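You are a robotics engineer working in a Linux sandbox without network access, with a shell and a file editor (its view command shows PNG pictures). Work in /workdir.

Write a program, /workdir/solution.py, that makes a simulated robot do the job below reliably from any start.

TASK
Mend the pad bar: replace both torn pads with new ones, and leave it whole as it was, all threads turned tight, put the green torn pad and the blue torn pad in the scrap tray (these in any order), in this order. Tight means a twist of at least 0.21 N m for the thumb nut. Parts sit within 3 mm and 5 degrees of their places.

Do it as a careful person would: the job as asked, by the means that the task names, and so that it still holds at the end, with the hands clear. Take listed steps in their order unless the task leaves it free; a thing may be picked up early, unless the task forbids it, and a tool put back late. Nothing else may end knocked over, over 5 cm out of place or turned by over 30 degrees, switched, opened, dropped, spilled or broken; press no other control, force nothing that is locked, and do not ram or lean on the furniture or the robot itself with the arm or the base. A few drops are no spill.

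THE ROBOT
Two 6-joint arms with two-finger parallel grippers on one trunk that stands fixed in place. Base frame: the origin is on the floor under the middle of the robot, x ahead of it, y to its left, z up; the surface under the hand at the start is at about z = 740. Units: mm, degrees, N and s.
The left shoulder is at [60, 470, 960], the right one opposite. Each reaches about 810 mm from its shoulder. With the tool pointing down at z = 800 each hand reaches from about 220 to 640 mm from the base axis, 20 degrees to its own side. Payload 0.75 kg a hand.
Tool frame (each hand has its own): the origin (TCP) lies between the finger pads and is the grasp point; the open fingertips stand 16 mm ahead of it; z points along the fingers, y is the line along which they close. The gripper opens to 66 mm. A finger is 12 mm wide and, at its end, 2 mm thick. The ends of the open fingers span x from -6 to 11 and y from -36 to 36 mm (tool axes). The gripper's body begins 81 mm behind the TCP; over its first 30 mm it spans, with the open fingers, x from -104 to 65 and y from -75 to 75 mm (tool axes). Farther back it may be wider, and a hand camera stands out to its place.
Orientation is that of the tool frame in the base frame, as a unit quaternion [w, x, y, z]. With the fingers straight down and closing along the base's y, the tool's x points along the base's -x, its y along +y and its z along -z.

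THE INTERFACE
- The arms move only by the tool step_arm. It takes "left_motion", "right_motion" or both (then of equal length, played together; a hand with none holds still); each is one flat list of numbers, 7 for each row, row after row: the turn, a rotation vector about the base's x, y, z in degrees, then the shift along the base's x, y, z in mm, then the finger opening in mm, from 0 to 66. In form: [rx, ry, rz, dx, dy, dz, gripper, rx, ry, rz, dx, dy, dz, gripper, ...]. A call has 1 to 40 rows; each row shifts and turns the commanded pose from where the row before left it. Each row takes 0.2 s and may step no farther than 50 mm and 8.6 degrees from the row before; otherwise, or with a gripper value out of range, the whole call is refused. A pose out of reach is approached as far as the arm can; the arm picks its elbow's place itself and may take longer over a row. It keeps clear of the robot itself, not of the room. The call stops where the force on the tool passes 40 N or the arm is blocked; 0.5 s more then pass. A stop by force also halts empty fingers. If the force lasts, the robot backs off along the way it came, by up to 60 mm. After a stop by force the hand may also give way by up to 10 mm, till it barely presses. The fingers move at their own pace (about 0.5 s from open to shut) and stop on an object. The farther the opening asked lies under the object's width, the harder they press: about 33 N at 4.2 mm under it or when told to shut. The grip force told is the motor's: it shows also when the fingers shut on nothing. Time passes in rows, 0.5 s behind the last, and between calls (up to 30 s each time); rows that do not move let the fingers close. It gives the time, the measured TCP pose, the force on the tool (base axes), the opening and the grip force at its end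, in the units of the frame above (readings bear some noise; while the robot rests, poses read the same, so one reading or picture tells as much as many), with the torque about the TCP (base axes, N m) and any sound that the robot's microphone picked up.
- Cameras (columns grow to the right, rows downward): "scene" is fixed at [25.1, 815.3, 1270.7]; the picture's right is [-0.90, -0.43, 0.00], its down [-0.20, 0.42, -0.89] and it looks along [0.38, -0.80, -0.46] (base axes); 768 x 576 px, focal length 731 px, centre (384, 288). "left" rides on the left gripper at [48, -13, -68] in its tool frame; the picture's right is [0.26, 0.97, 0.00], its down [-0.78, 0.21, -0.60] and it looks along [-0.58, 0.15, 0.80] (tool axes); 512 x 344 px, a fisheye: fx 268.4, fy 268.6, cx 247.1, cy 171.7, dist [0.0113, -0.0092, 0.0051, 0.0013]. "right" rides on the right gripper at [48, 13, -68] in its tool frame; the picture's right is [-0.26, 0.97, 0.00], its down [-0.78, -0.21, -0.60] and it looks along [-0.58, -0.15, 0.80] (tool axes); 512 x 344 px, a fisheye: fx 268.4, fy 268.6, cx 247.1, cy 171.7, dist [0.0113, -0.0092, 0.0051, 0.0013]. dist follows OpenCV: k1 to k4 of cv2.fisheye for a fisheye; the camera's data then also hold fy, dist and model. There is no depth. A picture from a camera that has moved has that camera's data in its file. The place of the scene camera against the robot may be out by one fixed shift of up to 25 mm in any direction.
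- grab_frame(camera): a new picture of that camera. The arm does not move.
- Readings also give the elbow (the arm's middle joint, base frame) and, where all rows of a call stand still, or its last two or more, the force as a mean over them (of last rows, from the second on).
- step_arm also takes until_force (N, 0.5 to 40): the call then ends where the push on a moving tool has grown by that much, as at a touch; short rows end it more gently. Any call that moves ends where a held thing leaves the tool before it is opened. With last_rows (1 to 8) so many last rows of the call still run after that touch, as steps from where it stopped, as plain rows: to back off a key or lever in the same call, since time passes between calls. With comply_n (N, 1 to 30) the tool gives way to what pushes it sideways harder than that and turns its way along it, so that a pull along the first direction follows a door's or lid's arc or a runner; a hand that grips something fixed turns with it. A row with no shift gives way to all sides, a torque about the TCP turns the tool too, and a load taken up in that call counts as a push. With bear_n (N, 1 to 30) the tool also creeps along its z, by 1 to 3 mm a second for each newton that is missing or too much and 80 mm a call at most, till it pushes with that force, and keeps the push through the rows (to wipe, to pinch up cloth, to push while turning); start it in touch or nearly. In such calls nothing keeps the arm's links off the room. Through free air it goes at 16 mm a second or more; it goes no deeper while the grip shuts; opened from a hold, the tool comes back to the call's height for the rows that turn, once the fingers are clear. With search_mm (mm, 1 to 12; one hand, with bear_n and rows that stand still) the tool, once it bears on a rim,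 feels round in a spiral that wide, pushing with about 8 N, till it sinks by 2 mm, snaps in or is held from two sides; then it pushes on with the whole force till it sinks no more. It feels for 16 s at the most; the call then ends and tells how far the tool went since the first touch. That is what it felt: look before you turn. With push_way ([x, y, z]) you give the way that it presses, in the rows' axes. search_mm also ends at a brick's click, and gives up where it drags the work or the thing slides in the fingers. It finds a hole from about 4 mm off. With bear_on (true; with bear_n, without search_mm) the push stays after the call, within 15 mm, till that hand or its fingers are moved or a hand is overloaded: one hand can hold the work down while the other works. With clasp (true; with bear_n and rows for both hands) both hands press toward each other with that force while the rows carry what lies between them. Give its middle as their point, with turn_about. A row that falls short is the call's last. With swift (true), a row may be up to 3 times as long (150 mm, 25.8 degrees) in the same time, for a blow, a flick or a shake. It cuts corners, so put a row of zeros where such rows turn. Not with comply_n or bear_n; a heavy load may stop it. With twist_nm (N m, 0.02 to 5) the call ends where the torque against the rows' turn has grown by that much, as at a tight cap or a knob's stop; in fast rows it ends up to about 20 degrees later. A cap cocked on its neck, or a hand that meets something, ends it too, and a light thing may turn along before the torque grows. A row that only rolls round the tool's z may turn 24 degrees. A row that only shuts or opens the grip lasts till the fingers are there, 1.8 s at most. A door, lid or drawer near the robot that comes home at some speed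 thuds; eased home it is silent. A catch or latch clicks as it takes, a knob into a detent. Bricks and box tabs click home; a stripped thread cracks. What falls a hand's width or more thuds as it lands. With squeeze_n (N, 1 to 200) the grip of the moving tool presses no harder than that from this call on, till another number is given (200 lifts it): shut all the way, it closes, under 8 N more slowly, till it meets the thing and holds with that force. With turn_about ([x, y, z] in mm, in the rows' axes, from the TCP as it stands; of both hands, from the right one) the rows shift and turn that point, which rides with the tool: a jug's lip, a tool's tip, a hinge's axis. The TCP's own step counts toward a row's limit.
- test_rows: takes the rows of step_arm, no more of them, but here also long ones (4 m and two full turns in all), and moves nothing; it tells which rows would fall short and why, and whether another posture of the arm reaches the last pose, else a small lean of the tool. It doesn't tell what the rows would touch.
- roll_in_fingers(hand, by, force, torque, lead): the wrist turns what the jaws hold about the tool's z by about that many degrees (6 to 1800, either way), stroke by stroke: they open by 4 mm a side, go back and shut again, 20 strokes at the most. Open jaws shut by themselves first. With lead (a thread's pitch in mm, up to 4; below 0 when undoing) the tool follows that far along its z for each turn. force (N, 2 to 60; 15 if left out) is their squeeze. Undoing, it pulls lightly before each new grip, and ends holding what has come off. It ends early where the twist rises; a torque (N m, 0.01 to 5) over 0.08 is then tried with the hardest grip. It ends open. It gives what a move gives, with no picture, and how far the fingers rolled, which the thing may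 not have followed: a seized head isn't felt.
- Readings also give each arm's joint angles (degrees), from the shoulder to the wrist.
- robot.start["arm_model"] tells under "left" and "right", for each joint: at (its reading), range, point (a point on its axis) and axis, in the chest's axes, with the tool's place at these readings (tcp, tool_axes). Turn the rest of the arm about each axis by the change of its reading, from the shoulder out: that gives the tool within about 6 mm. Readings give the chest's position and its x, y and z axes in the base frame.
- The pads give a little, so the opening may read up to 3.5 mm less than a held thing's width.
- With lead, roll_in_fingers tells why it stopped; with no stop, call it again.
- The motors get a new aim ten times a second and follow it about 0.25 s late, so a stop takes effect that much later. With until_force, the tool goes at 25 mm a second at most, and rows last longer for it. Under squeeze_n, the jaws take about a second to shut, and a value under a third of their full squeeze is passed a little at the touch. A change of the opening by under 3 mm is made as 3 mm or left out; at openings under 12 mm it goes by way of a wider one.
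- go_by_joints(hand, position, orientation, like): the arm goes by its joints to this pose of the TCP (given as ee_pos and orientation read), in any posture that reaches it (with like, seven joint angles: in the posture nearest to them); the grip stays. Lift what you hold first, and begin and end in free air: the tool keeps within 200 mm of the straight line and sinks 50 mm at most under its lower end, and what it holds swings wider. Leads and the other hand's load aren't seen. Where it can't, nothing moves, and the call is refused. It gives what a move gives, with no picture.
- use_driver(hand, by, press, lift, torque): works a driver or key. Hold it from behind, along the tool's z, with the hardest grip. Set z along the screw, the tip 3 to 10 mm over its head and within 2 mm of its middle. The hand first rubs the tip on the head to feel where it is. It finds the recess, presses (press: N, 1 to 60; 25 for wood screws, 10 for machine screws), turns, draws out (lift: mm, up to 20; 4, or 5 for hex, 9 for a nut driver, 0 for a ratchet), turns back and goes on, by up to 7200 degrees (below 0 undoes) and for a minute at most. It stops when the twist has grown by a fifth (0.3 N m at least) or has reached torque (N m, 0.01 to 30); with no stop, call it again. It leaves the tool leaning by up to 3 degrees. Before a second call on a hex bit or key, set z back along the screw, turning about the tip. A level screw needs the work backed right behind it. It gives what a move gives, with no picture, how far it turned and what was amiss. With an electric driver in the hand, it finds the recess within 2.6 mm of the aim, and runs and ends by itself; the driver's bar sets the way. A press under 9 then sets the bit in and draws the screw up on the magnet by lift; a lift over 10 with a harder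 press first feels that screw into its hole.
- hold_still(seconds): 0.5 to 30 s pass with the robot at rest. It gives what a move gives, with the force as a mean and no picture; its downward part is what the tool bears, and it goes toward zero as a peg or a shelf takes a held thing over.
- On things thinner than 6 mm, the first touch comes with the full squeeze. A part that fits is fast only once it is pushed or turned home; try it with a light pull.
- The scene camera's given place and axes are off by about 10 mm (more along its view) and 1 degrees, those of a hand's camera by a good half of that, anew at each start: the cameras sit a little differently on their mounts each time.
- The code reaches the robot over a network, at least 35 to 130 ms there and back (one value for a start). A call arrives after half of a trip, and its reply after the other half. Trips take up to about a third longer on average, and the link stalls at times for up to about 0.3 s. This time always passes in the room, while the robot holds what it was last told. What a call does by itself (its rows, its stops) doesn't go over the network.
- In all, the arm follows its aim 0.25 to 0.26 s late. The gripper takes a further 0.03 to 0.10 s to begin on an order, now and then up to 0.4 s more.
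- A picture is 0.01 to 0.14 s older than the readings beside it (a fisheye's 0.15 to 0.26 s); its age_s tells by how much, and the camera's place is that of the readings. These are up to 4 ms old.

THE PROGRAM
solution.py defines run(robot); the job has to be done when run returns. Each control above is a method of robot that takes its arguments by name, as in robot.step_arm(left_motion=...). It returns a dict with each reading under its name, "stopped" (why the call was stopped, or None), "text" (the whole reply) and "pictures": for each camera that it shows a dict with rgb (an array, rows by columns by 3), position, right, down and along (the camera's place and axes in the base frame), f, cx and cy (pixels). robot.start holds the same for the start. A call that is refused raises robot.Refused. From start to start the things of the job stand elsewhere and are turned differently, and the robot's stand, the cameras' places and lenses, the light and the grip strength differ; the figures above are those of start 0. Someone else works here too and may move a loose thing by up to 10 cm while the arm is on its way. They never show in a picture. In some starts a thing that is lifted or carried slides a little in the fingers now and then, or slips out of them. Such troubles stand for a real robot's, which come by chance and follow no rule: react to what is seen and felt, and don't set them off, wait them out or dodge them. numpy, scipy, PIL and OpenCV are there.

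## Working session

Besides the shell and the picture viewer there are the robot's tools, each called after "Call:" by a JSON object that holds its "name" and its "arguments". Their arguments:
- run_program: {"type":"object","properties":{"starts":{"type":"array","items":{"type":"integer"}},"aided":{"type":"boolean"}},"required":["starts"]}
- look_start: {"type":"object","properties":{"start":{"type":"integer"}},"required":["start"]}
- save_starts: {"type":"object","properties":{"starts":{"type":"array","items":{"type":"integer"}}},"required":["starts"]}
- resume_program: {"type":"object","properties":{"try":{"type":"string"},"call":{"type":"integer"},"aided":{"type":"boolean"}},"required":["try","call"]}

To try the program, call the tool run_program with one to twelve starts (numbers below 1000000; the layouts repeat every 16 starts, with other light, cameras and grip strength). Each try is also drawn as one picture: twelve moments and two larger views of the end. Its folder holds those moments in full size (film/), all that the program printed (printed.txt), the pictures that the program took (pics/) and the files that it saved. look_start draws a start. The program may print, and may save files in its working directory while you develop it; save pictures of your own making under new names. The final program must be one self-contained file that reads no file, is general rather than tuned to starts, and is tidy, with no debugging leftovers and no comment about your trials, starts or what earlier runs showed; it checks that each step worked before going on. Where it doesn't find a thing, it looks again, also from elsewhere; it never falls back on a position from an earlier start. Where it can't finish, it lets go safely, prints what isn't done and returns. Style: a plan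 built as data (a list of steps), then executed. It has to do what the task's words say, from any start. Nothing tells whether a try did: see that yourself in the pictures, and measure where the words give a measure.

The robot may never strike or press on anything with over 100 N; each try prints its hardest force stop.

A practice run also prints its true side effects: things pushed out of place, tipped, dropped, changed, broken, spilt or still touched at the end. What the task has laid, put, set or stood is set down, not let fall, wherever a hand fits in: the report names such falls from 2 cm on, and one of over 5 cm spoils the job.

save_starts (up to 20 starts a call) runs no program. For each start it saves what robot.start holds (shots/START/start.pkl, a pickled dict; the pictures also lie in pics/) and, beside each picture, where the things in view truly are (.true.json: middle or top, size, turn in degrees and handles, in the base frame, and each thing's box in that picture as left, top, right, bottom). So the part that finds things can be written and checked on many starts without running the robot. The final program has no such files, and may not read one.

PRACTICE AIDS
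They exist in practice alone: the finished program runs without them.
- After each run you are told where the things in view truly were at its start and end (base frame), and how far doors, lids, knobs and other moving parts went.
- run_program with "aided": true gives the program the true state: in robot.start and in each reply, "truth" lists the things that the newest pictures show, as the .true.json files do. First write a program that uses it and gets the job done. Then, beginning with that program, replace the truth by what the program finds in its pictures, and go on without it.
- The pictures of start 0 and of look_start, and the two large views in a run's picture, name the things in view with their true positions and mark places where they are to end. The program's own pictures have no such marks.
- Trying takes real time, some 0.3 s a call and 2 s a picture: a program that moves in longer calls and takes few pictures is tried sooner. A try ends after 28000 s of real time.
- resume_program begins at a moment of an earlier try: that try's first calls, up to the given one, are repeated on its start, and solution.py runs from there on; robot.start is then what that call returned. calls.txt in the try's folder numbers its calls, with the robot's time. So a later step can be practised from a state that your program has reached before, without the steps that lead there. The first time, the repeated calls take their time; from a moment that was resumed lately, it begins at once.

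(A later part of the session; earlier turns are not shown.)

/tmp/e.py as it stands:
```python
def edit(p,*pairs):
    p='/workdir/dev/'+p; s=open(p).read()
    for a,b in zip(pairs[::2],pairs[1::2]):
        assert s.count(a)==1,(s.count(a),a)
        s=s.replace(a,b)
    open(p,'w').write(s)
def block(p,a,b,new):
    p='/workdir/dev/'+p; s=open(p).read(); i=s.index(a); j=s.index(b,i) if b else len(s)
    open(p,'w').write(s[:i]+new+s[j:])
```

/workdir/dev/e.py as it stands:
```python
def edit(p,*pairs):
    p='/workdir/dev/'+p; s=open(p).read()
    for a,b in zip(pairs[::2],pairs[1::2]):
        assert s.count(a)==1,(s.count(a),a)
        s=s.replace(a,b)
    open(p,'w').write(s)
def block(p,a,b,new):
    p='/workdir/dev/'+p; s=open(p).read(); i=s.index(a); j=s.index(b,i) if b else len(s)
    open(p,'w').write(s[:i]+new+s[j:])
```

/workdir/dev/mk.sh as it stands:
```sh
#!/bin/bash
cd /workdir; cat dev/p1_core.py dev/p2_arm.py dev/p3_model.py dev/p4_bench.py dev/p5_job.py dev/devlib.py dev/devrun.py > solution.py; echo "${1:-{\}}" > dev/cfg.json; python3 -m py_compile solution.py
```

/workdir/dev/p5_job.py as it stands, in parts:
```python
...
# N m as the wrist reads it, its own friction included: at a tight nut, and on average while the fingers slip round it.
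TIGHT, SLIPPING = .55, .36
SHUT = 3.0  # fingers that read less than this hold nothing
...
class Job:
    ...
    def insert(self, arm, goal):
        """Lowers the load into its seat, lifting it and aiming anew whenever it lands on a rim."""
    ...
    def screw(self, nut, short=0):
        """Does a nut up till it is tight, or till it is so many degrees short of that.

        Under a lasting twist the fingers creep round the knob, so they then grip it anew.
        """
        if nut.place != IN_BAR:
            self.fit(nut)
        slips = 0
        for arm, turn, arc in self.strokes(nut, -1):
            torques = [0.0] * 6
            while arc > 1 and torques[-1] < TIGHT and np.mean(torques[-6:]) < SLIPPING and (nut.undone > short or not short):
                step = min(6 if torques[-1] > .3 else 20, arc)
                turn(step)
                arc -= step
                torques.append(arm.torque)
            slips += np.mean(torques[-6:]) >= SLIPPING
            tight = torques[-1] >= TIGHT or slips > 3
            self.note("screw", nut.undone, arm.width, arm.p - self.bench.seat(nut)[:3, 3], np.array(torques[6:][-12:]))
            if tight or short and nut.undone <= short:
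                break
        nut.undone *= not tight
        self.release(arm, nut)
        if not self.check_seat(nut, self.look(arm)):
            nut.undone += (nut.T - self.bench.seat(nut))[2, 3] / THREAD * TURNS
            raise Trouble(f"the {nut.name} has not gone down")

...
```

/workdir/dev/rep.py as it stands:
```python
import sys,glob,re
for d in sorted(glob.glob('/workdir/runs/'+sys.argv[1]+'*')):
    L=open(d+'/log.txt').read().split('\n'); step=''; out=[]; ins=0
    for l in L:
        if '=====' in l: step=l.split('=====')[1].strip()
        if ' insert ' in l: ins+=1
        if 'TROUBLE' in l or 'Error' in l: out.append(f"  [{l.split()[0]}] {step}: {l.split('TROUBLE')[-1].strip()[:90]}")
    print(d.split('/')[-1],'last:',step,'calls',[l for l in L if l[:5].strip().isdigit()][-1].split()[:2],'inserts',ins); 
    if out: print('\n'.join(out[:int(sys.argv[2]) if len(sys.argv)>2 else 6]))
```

```bash
cd /workdir; cat > /tmp/ed.py <<'EOF'
import sys; sys.path.insert(0,'/workdir/dev')
from e import *
edit('p5_job.py','''        Under a lasting twist the fingers creep round the knob, so they then grip it anew.
''','''        It is tight once it has twice withstood a fresh grip, or the fingers have kept slipping round it.
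''','''        slips = 0
''','''        stops = slips = 0
''','''            slips += np.mean(torques[-6:]) >= SLIPPING
            tight = torques[-1] >= TIGHT or slips > 3
''','''            stops, slips = stops + (torques[-1] >= TIGHT), slips + (np.mean(torques[-6:]) >= SLIPPING)
            tight = stops >= 2 or slips >= 8
''','TIGHT, SLIPPING = .55, .36','TIGHT, SLIPPING = .55, .4',
'It is tight once it has twice withstood a fresh grip, or','It is tight once it has stopped two strokes, or')
EOF
python3 /tmp/ed.py; python3 dev/rep.py 052; python3 dev/rep.py 051_start128;  python3 dev/rep.py 051_start135; awk '/===== 4 /{p=1} /===== 5 /{p=0} p' runs/052_start134/log.txt | grep -v "localise\|guess" | cut -c1-190
```

```text
052_start108 last: 21 screw left nut calls ['882', '1247'] inserts 13
052_start124 last: 21 screw left nut calls ['900', '1277'] inserts 10
  [353] 10 fit plate: no hand can move the plate
052_start134 last: 21 screw left nut calls ['1072', '1567'] inserts 13
  [228] 4 remove right spacer: the right arm stopped: the held thing left the tool
  [322] 4 remove right spacer: the right spacer is nowhere to be seen
  [364] 5 remove plate: the left arm stopped: the held thing left the tool
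  [535] 10 fit plate: no hand can move the plate
052_start143 last: 21 screw left nut calls ['940', '1438'] inserts 10
  [259] 5 remove plate: the left arm stopped: the held thing left the tool
051_start128 last: 21 withdraw calls ['1105', '1623'] inserts 12
  [247] 5 remove plate: injected slip
  [398] 9 fit new green pad: the new green pad is not where it was
  [473] 10 fit plate: the left arm stopped: the held thing left the tool
  [507] 10 fit plate: no hand can move the plate
051_start135 last: 21 withdraw calls ['1022', '1598'] inserts 10
  [402] 10 fit plate: injected slip
  [436] 10 fit plate: no hand can move the plate
 213   382 ===== 4 remove right spacer
 218   396 seat right spacer [0. 0. 0.] 0.00
 224   407 take right spacer right [ 0.34 -0.47  0.52  0.14  0.08 -0.19]
 228   413 TROUBLE the right arm stopped: the held thing left the tool
 252   465 FOUND right spacer astray [453.72   2.95 749.37] 82.48
 255   472     refit right spacer 0.00 22 0.59 [ 0.36  0.15 -0.09 -0.17  0.03 -0.03]
 260   482 right right spacer left [10.52 -6.07 12.97] [ 15.69  58.57 -27.18] 22.66 [-0.25  0.07 -0.87 -0.01  0.11  0.17]
 264   490     refit right spacer 0.00 22 0.79 [-0.17 -0.11 -1.45 -0.09 -0.24  1.16]
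 264   490 hold right spacer [ 0.64 -0.04  1.26 -0.46 -0.2  -1.07]
 267   491     refit right spacer 0.00 25 0.89 [-0.   -0.19 -1.84  0.24  0.38  0.89]
 267   491 hold right spacer [ 0.68 -0.12  1.79 -0.39  0.48 -0.77]
 270   502     refit right spacer 0.00 30 0.58 [-0.21 -0.56  0.03  0.46  0.23  0.74]
 270   502 hold right spacer [ 0.32 -0.32  0.26  0.12  0.04 -0.89]
 270   502     vacant right spacer 0.00
 272   505 down right spacer [-0.29  0.15  0.65 -0.25  0.17 -0.25] [-6.2  2.4 14.3]
 322   576 TROUBLE the right spacer is nowhere to be seen
 346   634 FOUND right spacer on the table [273.66 397.74 741.15] 0.05
```

```bash
cd /workdir; ls dev; wc -l dev/p*.py; cat dev/p5_job.py
```

```text
a1.py
ba.py
bak
cfg.json
cov.py
cs.py
cs2.py
d2.py
dd.py
devlib.py
devrun.py
e.py
ev.py
ev2.py
exp10.py
final.py
ge.py
gv.py
lags.py
lg0.py
lg1.py
lg2.py
mk.sh
mm.py
mont.py
nutlog.py
off.py
old
old2
ov.py
p0_doc.py
p1_core.py
p2_arm.py
p3_model.py
p4_bench.py
p5_job.py
p6_run.py
pl0.py
pl1.py
rep.py
rp.py
sh.py
sheet.py
sv0.py
sv1.py
sv2.py
sv3.py
sv4.py
sv5.py
sv6.py
sv7.py
top.py
tq.py
tr.py
x1.py
x10.py
x2.py
x3.py
x4.py
x5.py
x6.py
x7.py
x8.py
x9.py
    6 dev/p0_doc.py
  442 dev/p1_core.py
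  336 dev/p2_arm.py
  159 dev/p3_model.py
  399 dev/p4_bench.py
  534 dev/p5_job.py
   12 dev/p6_run.py
   41 dev/pl0.py
   37 dev/pl1.py
 1966 total
# ---------------------------------------------------------------- the work

REST = np.array([9, -8, 132, 0, 70, 8.0])
LOOKOUTS = np.array([(5, -14, 118, 0, 61, 0), (15, -9, 112, 0, 87, 0), (30, -1, 104, 0, 68, 0),
                     (50, -5, 108, 0, 87, 0), (68, 21, 72, 0, 96, 0), (52, 21, 73, 0, 81, 0)], float)
# How far a way rises, how far it draws back toward the robot, and at what share of its length.
DETOURS = sorted(product(range(0, 240, 15), range(0, 241, 40), (.5, .2, .8)), key=lambda way: way[0] + way[1] / 2)
DETOURS = [way for way in DETOURS if way[1] or way[2] == .5]
# N m as the wrist reads it, its own friction included: at a tight nut, and on average while the fingers slip round it.
TIGHT, SLIPPING = .55, .4
SHUT = 3.0  # fingers that read less than this hold nothing
ATTEMPTS = 8


class Job:
    """The steps of the plan. Each one raises Trouble unless it has worked, and can then be tried again."""

    def __init__(self, robot):
        self.arms = [Arm(robot, side) for side in ("left", "right")]
        self.bench = Bench(self.arms)
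        self.things = self.bench.things
        self.out = []    # the arms that are not at rest
        self.sweeps = 0  # how often the whole table has been looked over

    def note(self, *what):
        pass

    # ---- getting about

    def travel(self, arm, end):
        """Takes an arm through free air to a posture, over or round whatever stands in the way."""
        def room(postures):
            return self.bench.room(np.vstack([arm.extent(arm.true_pose(q)) for q in postures]))

        def moved(q, **by):
            return None if q is None else arm.solve(arm.within_reach(shift(**by) @ arm.true_pose(q)), q)

        if end is not REST:
            self.retire(*(other for other in self.arms if other is not arm))
            self.out = [arm]
        wanted = min(room([arm.q]), room([end]), 14) - 2
        climb = arm.true_pose(end)[2, 3] - arm.p[2]
        for rise, back, share in DETOURS:
            first, last = moved(arm.q, z=rise + max(climb, 0)), moved(end, z=rise + max(-climb, 0))
            if first is None or last is None:
                continue
            middle = [moved(first + (last - first) * share, x=-back)] if back else []
            stops, path = [arm.q, first, *middle, last, end], []
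            if any(q is None for q in stops) or room(stops) < wanted:
                continue
            for a, b, pace in zip(stops, stops[1:], [25, 35] + [35] * len(middle) + [18]):
                step = gap(arm.forward(a), arm.forward(b))
                rows = int(max(norm(step[:3]) / pace, abs(b - a).max() / 7) + .97)
                path += list(np.linspace(a, b, rows + 1)[1:]) + [b] * (rows > 0)
            if not path or room(path) > wanted:
                arm.follow(path + [end])
                return arm.settle()
        raise Trouble(f"the {arm.side} arm has no free way")

    def retire(self, *arms):
        for arm in arms:
            if arm in self.out:
                self.travel(arm, REST)
                self.out.remove(arm)

    def hover(self, arm, hand, height):
        """Goes to a free pose about so high over the hand's pose."""
        for z in range(int(height), 260, 10):
            T = arm.within_reach(shift(z=z) @ hand)
            q = arm.posture(T)
            if q is not None and self.bench.room(arm.extent(T)) > 4:
                return self.travel(arm, q)
        raise Trouble(f"the {arm.side} hand finds no room over {hand[:3, 3].round()}")

    def lift(self, arm, by, pace=10.0):
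        arm.move(arm.within_reach(shift(z=by) @ arm.T), pace, free=False)

    # ---- looking

    def check_hold(self, arm, view):
        """Measures how the load sits in the fingers; gives whether the picture showed that."""
        thing, axes = arm.load, yawed(heading(view.hand[:3, 1]) - 90)[:3, :3]
        spread = np.array([.8, .6, 3, 1.5, 1.5 if thing.kind is SPACER else 4, 10 if thing.kind is NUT else 3])
        for wider in (1, 4):
            T = self.bench.refit(thing, view, view.hand @ arm.caught, spread * wider, axes)
            if T is not None:
                arm.hold = inv(view.hand) @ T
                self.note("hold", thing.name, gap(arm.caught, arm.hold))
                if abs(gap(arm.caught, arm.hold)).max() > 3:
                    arm.caught = arm.hold
                return True
            if thing.kind is SPACER:
                break
        self.note("UNSEEN", thing.name)
        return False

    def look(self, arm):
        """Takes a picture in free air, and learns from it where the hand is and how its load sits in it."""
        view = arm.look()
        if arm.load:
            self.check_hold(arm, view)
        self.bench.localise(view)
        return view

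    def gauge(self, arm):
        """The pose of a load that may be touching the bar."""
        view = arm.look()
        self.check_hold(arm, view)
        return self.bench.flex(view) @ view.hand @ arm.hold

    def sweep(self, arm):
        """Pictures of the table from an arm's lookouts, which lie a little differently each time."""
        swing, roll = ((0, 0), (7, 30), (3, -30))[self.sweeps // len(self.arms) % 3]
        self.sweeps += 1
        views = []
        for posture in LOOKOUTS + (swing, 0, 0, 0, 0, roll):
            self.travel(arm, posture)
            views.append(arm.look())
        return views

    def peer(self, arm, point, height, turn, back=0.0):
        """Looks at a point from above and from so far back, with the hand turned so far from straight ahead."""
        self.hover(arm, shift(*point) @ yawed(heading(point - arm.shoulder) + turn) @ pose(DOWN, -X * back), height)
        return self.look(arm)

    def nearest_arm(self, thing):
        return min(self.arms, key=lambda arm: abs(norm(thing.middle - arm.shoulder) - 400))

    def circle(self, thing, height):
        """Pictures of a thing's place from three sides."""
        point = np.r_[thing.middle[:2], TABLE_Z]
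        return [self.peer(self.nearest_arm(thing), point, height, turn, height * .45) for turn in (-85, 0, 85)]

    def locate(self, thing, view):
        """Finds a thing that was left on the table in a picture of its place."""
        if not (self.bench.find(thing, [view], 25) or self.bench.find(thing, [view], 140)):
            thing.put(thing.T, LOST)
            raise Trouble(f"the {thing.name} is not where it was")

    def hunt(self, thing):
        """Finds a lost thing, round where it was or else anywhere, and has a close look at how it lies."""
        views, last = self.circle(thing, 190), thing.T
        T = self.bench.discover(thing, views, 150)
        if T is None:
            views = [view for arm in self.arms for view in self.sweep(arm)]
            T = self.bench.discover(thing, views)
        if T is not None:
            thing.put(T, ASTRAY)
            T = self.bench.discover(thing, self.circle(thing, 110), 25)
            thing.put(last, LOST)
        if T is None:
            raise Trouble(f"the {thing.name} is nowhere to be seen")
        self.bench.judge(thing, T)
        self.note("FOUND", thing.name, thing.place, T[:3, 3], tilt(T))

    def check_seat(self, thing, view):
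        """Measures a part in the bar; gives whether it sits as it should.

        A spacer mirrors the plate and hardly shows, but it cannot be at its seat other than round its stud.
        """
        kind, seat = thing.kind, self.bench.seat(thing)
        spread = [1.5, 1.5, 3, 2, 2, 10 if kind is NUT else 1.5]
        T = thing.T if kind is SPACER else self.bench.refit(thing, view, thing.T, spread)
        if T is None:
            thing.put(thing.T, LOST)
            raise Trouble(f"the {thing.name} is not in the bar")
        off = T[:3, 3] - seat[:3, 3]
        self.note("seat", thing.name, off, tilt(T))
        seated = norm(off[:2]) < 2 and off[2] < 2.2 and tilt(T) < 1 + 60 / kind.radius
        thing.put(level(T, seat[2, 3]) if seated else T, IN_BAR)
        thing.firm = seated and kind not in (NUT, SPACER)
        return seated

    def survey(self):
        """Calibrates each hand's camera, ties each arm to the bar and finds all loose things."""
        views, self.out, self.bench.floor = [], list(self.arms), None
        self.retire(*self.arms)
        for thing in self.things.values():
            thing.put(None, LOST)
        for arm in self.arms:
            arm.errors, arm.doubt = np.zeros_like(arm.errors), DOUBT
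        for arm in self.arms:
            for posture in LOOKOUTS[[2, 1, 3, 4]]:
                self.travel(arm, posture)
                if arm.calibrate_camera():
                    break
            else:
                raise Trouble(f"the {arm.side} camera does not see its fingers")
            own = self.sweep(arm)
            if self.bench.align(own) < 2:
                raise Trouble(f"the {arm.side} camera does not find the bar")
            views += own
            if not self.bench.find(self.things["leaflet"], views):
                raise Trouble("the leaflet is nowhere to be seen")
            for y, height, turn in ((0, 190, 0), (60, 140, 70), (-60, 140, -70)):
                views.append(self.peer(arm, apply(self.bench.bar.T, (0, y + 40 * arm.outward, 0)), height, turn))
        self.bench.recentre()
        for name in ("tray", "new green pad", "new blue pad"):
            if not self.bench.find(self.things[name], views):
                views += [view for arm in self.arms for view in self.sweep(arm)]
                if not self.bench.find(self.things[name], views):
                    raise Trouble(f"the {name} is nowhere to be seen")
        self.bench.map_floor(views)
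        self.bench.keep_place(self.things["plate"])

    # ---- taking and putting

    def descend(self, arm, thing, hand):
        """Brings the open fingers down round the thing."""
        kind = thing.kind
        far = 30 if thing.place == ASTRAY else min(kind.height - kind.pinch[2], 18) + 20 - kind.pinch[1]
        arm.grip(self.bench.opening(thing, thing.T))
        arm.approach(shift(*upward(hand) * far) @ hand, 2)
        arm.move(hand, 4, free=False)
        arm.approach(hand, 1.5, 3, 4)
        if norm(arm.p - hand[:3, 3]) > (6 if thing.place == ASTRAY else 4):
            raise Trouble(f"the fingers do not get round the {thing.name}")

    def pinch(self, arm, thing, hand):
        """Closes the fingers, which are about at the hand's pose, on the thing."""
        arm.hold = arm.caught = shift(y=-(inv(arm.T) @ hand)[1, 3]) @ inv(arm.T) @ thing.T
        arm.grip(0)
        low, high = (SHUT, OPEN) if thing.place == ASTRAY else thing.kind.width
        if not low < arm.width < high:
            thing.put(thing.T, thing.place if thing.place == IN_BAR else LOST)
            raise Trouble(f"the fingers did not close on the {thing.name}")

    def take(self, thing, goals):
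        """Picks a thing up; gives the arm and where it is to take it, which is one of the goals or on the way to them."""
        for _ in range(5):
            arm, G, end = self.bench.route(thing, goals(thing))
            was = thing.T
            self.hover(arm, was @ G, 50)
            (self.check_seat if thing.place == IN_BAR else self.locate)(thing, self.look(arm))
            moved = gap(was, thing.T)
            if norm(moved[:3]) < 8 and norm(moved[3:]) < 6:
                break
        else:
            raise Trouble(f"the {thing.name} does not stay where it is seen")
        self.descend(arm, thing, thing.T @ G)
        self.note("take", thing.name, arm.side, gap(thing.T @ G, arm.T))
        self.pinch(arm, thing, thing.T @ G)
        if not self.pull(arm, thing):
            raise Trouble(f"the {thing.name} is stuck")
        return arm, end

    def pull(self, arm, thing):
        """Lifts what the fingers have closed on straight up, till it is free; lowers it again if it sticks."""
        start, rise = arm.T, self.bench.rise(thing, thing.T)
        arm.load, thing.firm = thing, False
        for height in {PLATE: (14, rise), NUT: (rise,)}.get(thing.kind, ()) if thing.place == IN_BAR else ():
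            arm.move(shift(z=height) @ start, 3, free=False)
            T = self.gauge(arm)
            self.note("pull", height, gap(thing.T, T))
            if T[2, 3] - thing.T[2, 3] < height - 9 or tilt(T) > tilt(thing.T) + 2 + 150 / thing.kind.radius:
                arm.move(shift(z=-2) @ start, 3, free=False)
                arm.load = None
                return False
        if arm.p[2] < start[2, 3] + rise - 4:
            arm.move(shift(z=rise) @ start, 4, free=False)
        self.lift(arm, 15)
        self.look(arm)
        return True

    def hoist(self, arm):
        """Lifts the load slowly over the studs, whatever it has been caught on."""
        for _ in range(2):
            self.lift(arm, max(TABLE_Z + STUD_TOP + 15 - arm.bottom(), 3), 4)
            self.look(arm)

    def right(self, thing):
        """Picks up a thing that lies astray, and sets it down at a free place."""
        arm, G = self.bench.rescue(thing)
        self.hover(arm, thing.T @ G, 60)
        T = self.bench.refit(thing, self.look(arm), thing.T, [2, 2, 1.5, 2, 2, 2])
        try:
            if T is None:
                raise Trouble(f"the {thing.name} is not where it was")
            thing.T = T
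            self.descend(arm, thing, T @ G)
        except Trouble:
            thing.place = LOST
            raise
        self.note("right", thing.name, arm.side, G[:3, 3], rotvec(G[:3, :3] @ DOWN), 180 - tilt(T @ G), gap(T @ G, arm.T))
        self.pinch(arm, thing, T @ G)
        arm.load = thing
        self.hoist(arm)
        self.park(arm)

    def release(self, arm, thing):
        arm.load = None
        arm.grip(self.bench.opening(thing, thing.T))
        arm.move(shift(*upward(arm.T) * 15) @ arm.T, 5, free=False)
        self.lift(arm, 35)

    def set_down(self, arm, goal, place):
        thing, hand = arm.load, goal @ inv(arm.hold)
        arm.approach(shift(z=8) @ hand, 2.5)
        arm.move(shift(z=-2.5) @ hand, 2.5, free=False)
        self.note("down", thing.name, gap(hand, arm.T), arm.force)
        if arm.p[2] - hand[2, 3] > 12:
            raise Trouble(f"the {thing.name} does not get down to its place")
        thing.put(goal, place)
        self.release(arm, thing)

    def park(self, arm, spot=None):
        """Sets the load down on the table, at a free place if none is given. One that is left tipped has to be sought."""
        thing, spot = arm.load, self.bench.landing(arm) if spot is None else spot
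        self.hover(arm, spot @ inv(arm.hold), 45)
        if not self.bench.vacant(self.look(arm), thing, spot):
            raise Trouble(f"something stands where the {thing.name} was to go")
        self.set_down(arm, spot, ON_TABLE if tilt(spot) < 10 else LOST)
        if thing.place == ON_TABLE:
            self.locate(thing, self.look(arm))

    def bring(self, thing, goals):
        """Picks a thing up in a grasp that reaches one of the goals, passing it over the table if need be."""
        for _ in range(4):
            arm, end = self.take(thing, goals)
            if end[2, 3] > TABLE_Z:
                return arm, end
            self.park(arm, end)
        raise Trouble(f"the {thing.name} cannot be brought any nearer")

    def insert(self, arm, goal):
        """Lowers the load into its seat, lifting it and aiming anew whenever it lands on a rim."""
        thing, entry, drift = arm.load, arm.load.kind.entry, np.zeros(3)
        self.hover(arm, goal @ inv(arm.hold), max(entry + 15, 40))
        for attempt in range(12):
            self.look(arm)
            aim = shift(*rot(Z * 137.5 * attempt) @ X * thing.kind.play * np.sqrt(attempt) / 2) @ goal
            hand = shift(*-drift) @ aim @ inv(arm.hold)
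            slack = thing.kind.slack + min(attempt / 7, 1)
            arm.approach(shift(z=entry + 3.5) @ hand, .7, 4)
            before = gap(hand, arm.T)
            for height in (entry - 8, -4) if entry > 8 else (-4,):
                arm.move(shift(z=height) @ hand, 2 if arm.p[2] > hand[2, 3] + entry - 2 else 4, free=False)
                T = self.gauge(arm)
                self.note("insert", thing.name, before[:3], gap(hand, arm.T)[:3], gap(goal, T))
                off = (T - goal)[:3, 3]
                if off[2] > max(height + 4.5, slack) or norm(off[:2]) > 4 or tilt(T) > 1 + 130 / thing.kind.radius:
                    break
            else:
                thing.put(shift(*goal[:3, 3]) @ yawed(heading(T[:3, 0])), IN_BAR)
                return self.release(arm, thing)
            drift[:2] = np.clip(drift + .3 * (T - aim)[:3, 3], -1.5, 1.5)[:2]
            arm.move(shift(z=entry + 12) @ hand, 4, free=False)
        raise Trouble(f"the {thing.name} does not go in")

    # ---- nuts

    def strokes(self, nut, way):
        """Grips a nut on its stud again and again; the way is 1 to undo it and -1 to do it up.

        Each time it yields the arm, a function that turns the nut by so many degrees, and the most that it may turn.
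        """
        arm, lean, low, arc = self.bench.sweep(nut)
        first, last = (low, low + arc)[::way]

        def hand(yaw):
            return shift(*self.bench.seat(nut)[:3, 3] - Z) @ NUT.grasp(yaw, lean)

        def swing(by):
            nonlocal yaw
            if lean:
                steps = np.linspace(yaw, yaw + by, int(abs(by) / 7.5) + 2)[1:]
                arm.follow(arm.postures([hand(step) for step in steps]), free=False)
            else:
                arm.roll(by)
            yaw += by

        def turn(by):
            swing(way * by)
            nut.undone = max(nut.undone + way * by, 0)
            nut.T = shift(*self.bench.seat(nut)[:3, 3]) @ yawed(yaw - 30)

        self.hover(arm, hand(first + way * 30), 45)
        self.check_seat(nut, self.look(arm))
        yaw = first + way * (way * (heading(nut.T[:3, 0]) + 30 - first) % 60)
        self.descend(arm, nut, hand(yaw))
        for _ in range(int(2 * TURNS / arc)):
            nut.T = shift(*self.bench.seat(nut)[:3, 3]) @ yawed(yaw - 30)
            self.pinch(arm, nut, hand(yaw))
            yield arm, turn, abs(last - yaw)
            arm.grip(NUT.opening)
            swing(first - yaw)
            arm.approach(hand(yaw), 2, 2)
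        raise Trouble(f"the {nut.name} turns and turns")

    def unscrew(self, nut):
        for arm, turn, arc in self.strokes(nut, 1) if nut.place == IN_BAR else ():
            turn(arc)
            self.note("undo", nut.undone, arm.width, arm.p - self.bench.seat(nut)[:3, 3], arm.torque)
            if nut.undone > FREE and self.pull(arm, nut):
                return self.park(arm)

    def screw(self, nut, short=0):
        """Does a nut up till it is tight, or till it is so many degrees short of that.

        It is tight once it has stopped two strokes, or the fingers have kept slipping round it.
        """
        if nut.place != IN_BAR:
            self.fit(nut)
        stops = slips = 0
        for arm, turn, arc in self.strokes(nut, -1):
            torques = [0.0] * 6
            while arc > 1 and torques[-1] < TIGHT and np.mean(torques[-6:]) < SLIPPING and (nut.undone > short or not short):
                step = min(6 if torques[-1] > .3 else 20, arc)
                turn(step)
                arc -= step
                torques.append(arm.torque)
            stops, slips = stops + (torques[-1] >= TIGHT), slips + (np.mean(torques[-6:]) >= SLIPPING)
            tight = stops >= 2 or slips >= 8
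            self.note("screw", nut.undone, arm.width, arm.p - self.bench.seat(nut)[:3, 3], np.array(torques[6:][-12:]))
            if tight or short and nut.undone <= short:
                break
        nut.undone *= not tight
        self.release(arm, nut)
        if not self.check_seat(nut, self.look(arm)):
            nut.undone += (nut.T - self.bench.seat(nut))[2, 3] / THREAD * TURNS
            raise Trouble(f"the {nut.name} has not gone down")

    # ---- the steps

    def remove(self, thing):
        if thing.place == IN_BAR:
            self.park(*self.take(thing, lambda _: []))

    def fit(self, thing):
        """Puts a part into the bar, unless it sits there already. The plate only goes on over four seated pads."""
        if thing.place == IN_BAR:
            if thing.firm or self.check_seat(thing, self.peer(self.nearest_arm(thing), thing.middle, 80, 0, 20)):
                return
        if thing.kind is PLATE:
            self.remove(thing)
            for name in ("new green pad", "red pad", "white pad", "new blue pad"):
                self.fit(self.things[name])
        thing.undone = TURNS if thing.kind is NUT else 0
        arm, end = self.bring(thing, self.bench.seats)
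        self.insert(arm, end)
        if not self.check_seat(thing, self.look(arm)):
            raise Trouble(f"the {thing.name} does not sit right")

    def start(self, nut):
        """One nut alone, done up tight, would lever the plate's other end up."""
        self.screw(nut, short=TURNS / 3)

    def scrap(self, thing):
        if thing.place == IN_TRAY:
            return
        tray = self.things["tray"]
        arm, goal = self.bring(thing, self.bench.tray_places)
        self.hover(arm, goal @ inv(arm.hold), 45)
        T = self.bench.refit(tray, self.look(arm), tray.T, [5, 5, 1, .3, .3, 2])
        self.note("tray", T is not None and gap(tray.T, T))
        if T is None or norm(gap(tray.T, T)) > 15:
            tray.place = LOST
            raise Trouble("the tray is not where it was")
        self.set_down(arm, shift(*(T @ inv(tray.T) @ goal)[:2, 3], goal[2, 3]) @ pose(goal[:3, :3]), IN_TRAY)
        T = self.bench.refit(thing, self.look(arm), level(thing.T, TABLE_Z + TRAY_FLOOR), [4, 4, 3, 2, 2, 5])
        if T is None or not self.bench.in_tray(T):
            thing.place = LOST
            raise Trouble(f"the {thing.name} is not in the tray")
        thing.T = T

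    def let_go(self):
        """Sets down what a hand holds. An empty hand, or one whose load is caught fast, opens and rises clear."""
        for arm in self.out:
            arm.rest()
            thing = arm.load
            if thing and arm.width > SHUT:
                try:
                    self.hoist(arm)
                except Stopped:
                    pass
                else:
                    self.park(arm)
                    continue
            if thing:
                thing.put(arm.T @ arm.hold, LOST)
                arm.load = None
            arm.grip(min(max(arm.opening, arm.width + 10), OPEN))
            self.lift(arm, 40, 5)
            arm.grip(OPEN)

    def recover(self):
        """Frees the hands, finds what is lost and rights what lies astray."""
        self.let_go()
        if self.bench.floor is None:
            return
        if self.things["plate"].place == LOST:
            for thing in self.things.values():
                thing.firm &= thing.kind is BASE
        for thing, _ in product(self.things.values(), range(4)):
            if thing.place == LOST:
                self.hunt(thing)
            if thing.place == ASTRAY:
                self.right(thing)
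        for thing in self.things.values():
            if thing.place in (LOST, ASTRAY):
                raise Trouble(f"the {thing.name} does not stand up")

    def withdraw(self):
        self.retire(*self.arms)


PLAN = [
    ("survey",),
    ("unscrew", "left nut"), ("remove", "left spacer"), ("unscrew", "right nut"), ("remove", "right spacer"),
    ("remove", "plate"),
    ("remove", "torn green pad"), ("remove", "torn blue pad"),
    ("fit", "new blue pad"), ("fit", "new green pad"),
    ("fit", "plate"), ("fit", "left spacer"), ("fit", "right spacer"),
    ("fit", "right nut"), ("start", "right nut"), ("fit", "left nut"), ("screw", "left nut"), ("screw", "right nut"),
    ("screw", "left nut"),
    ("scrap", "torn green pad"), ("scrap", "torn blue pad"),
    ("withdraw",),
]


def perform(job, step):
    """Does a step, putting things right and trying again where it fails; gives whether it was done."""
    action, *names = step
    for attempt in range(ATTEMPTS):
        job.bench.whim = attempt * .7
        try:
            if attempt:
                job.recover()
            getattr(job, action)(*[job.things[name] for name in names])
            return True
        except Trouble as trouble:
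            print(f"{' '.join(step)}: {trouble}")
            job.note("TROUBLE", trouble)
    return False
```

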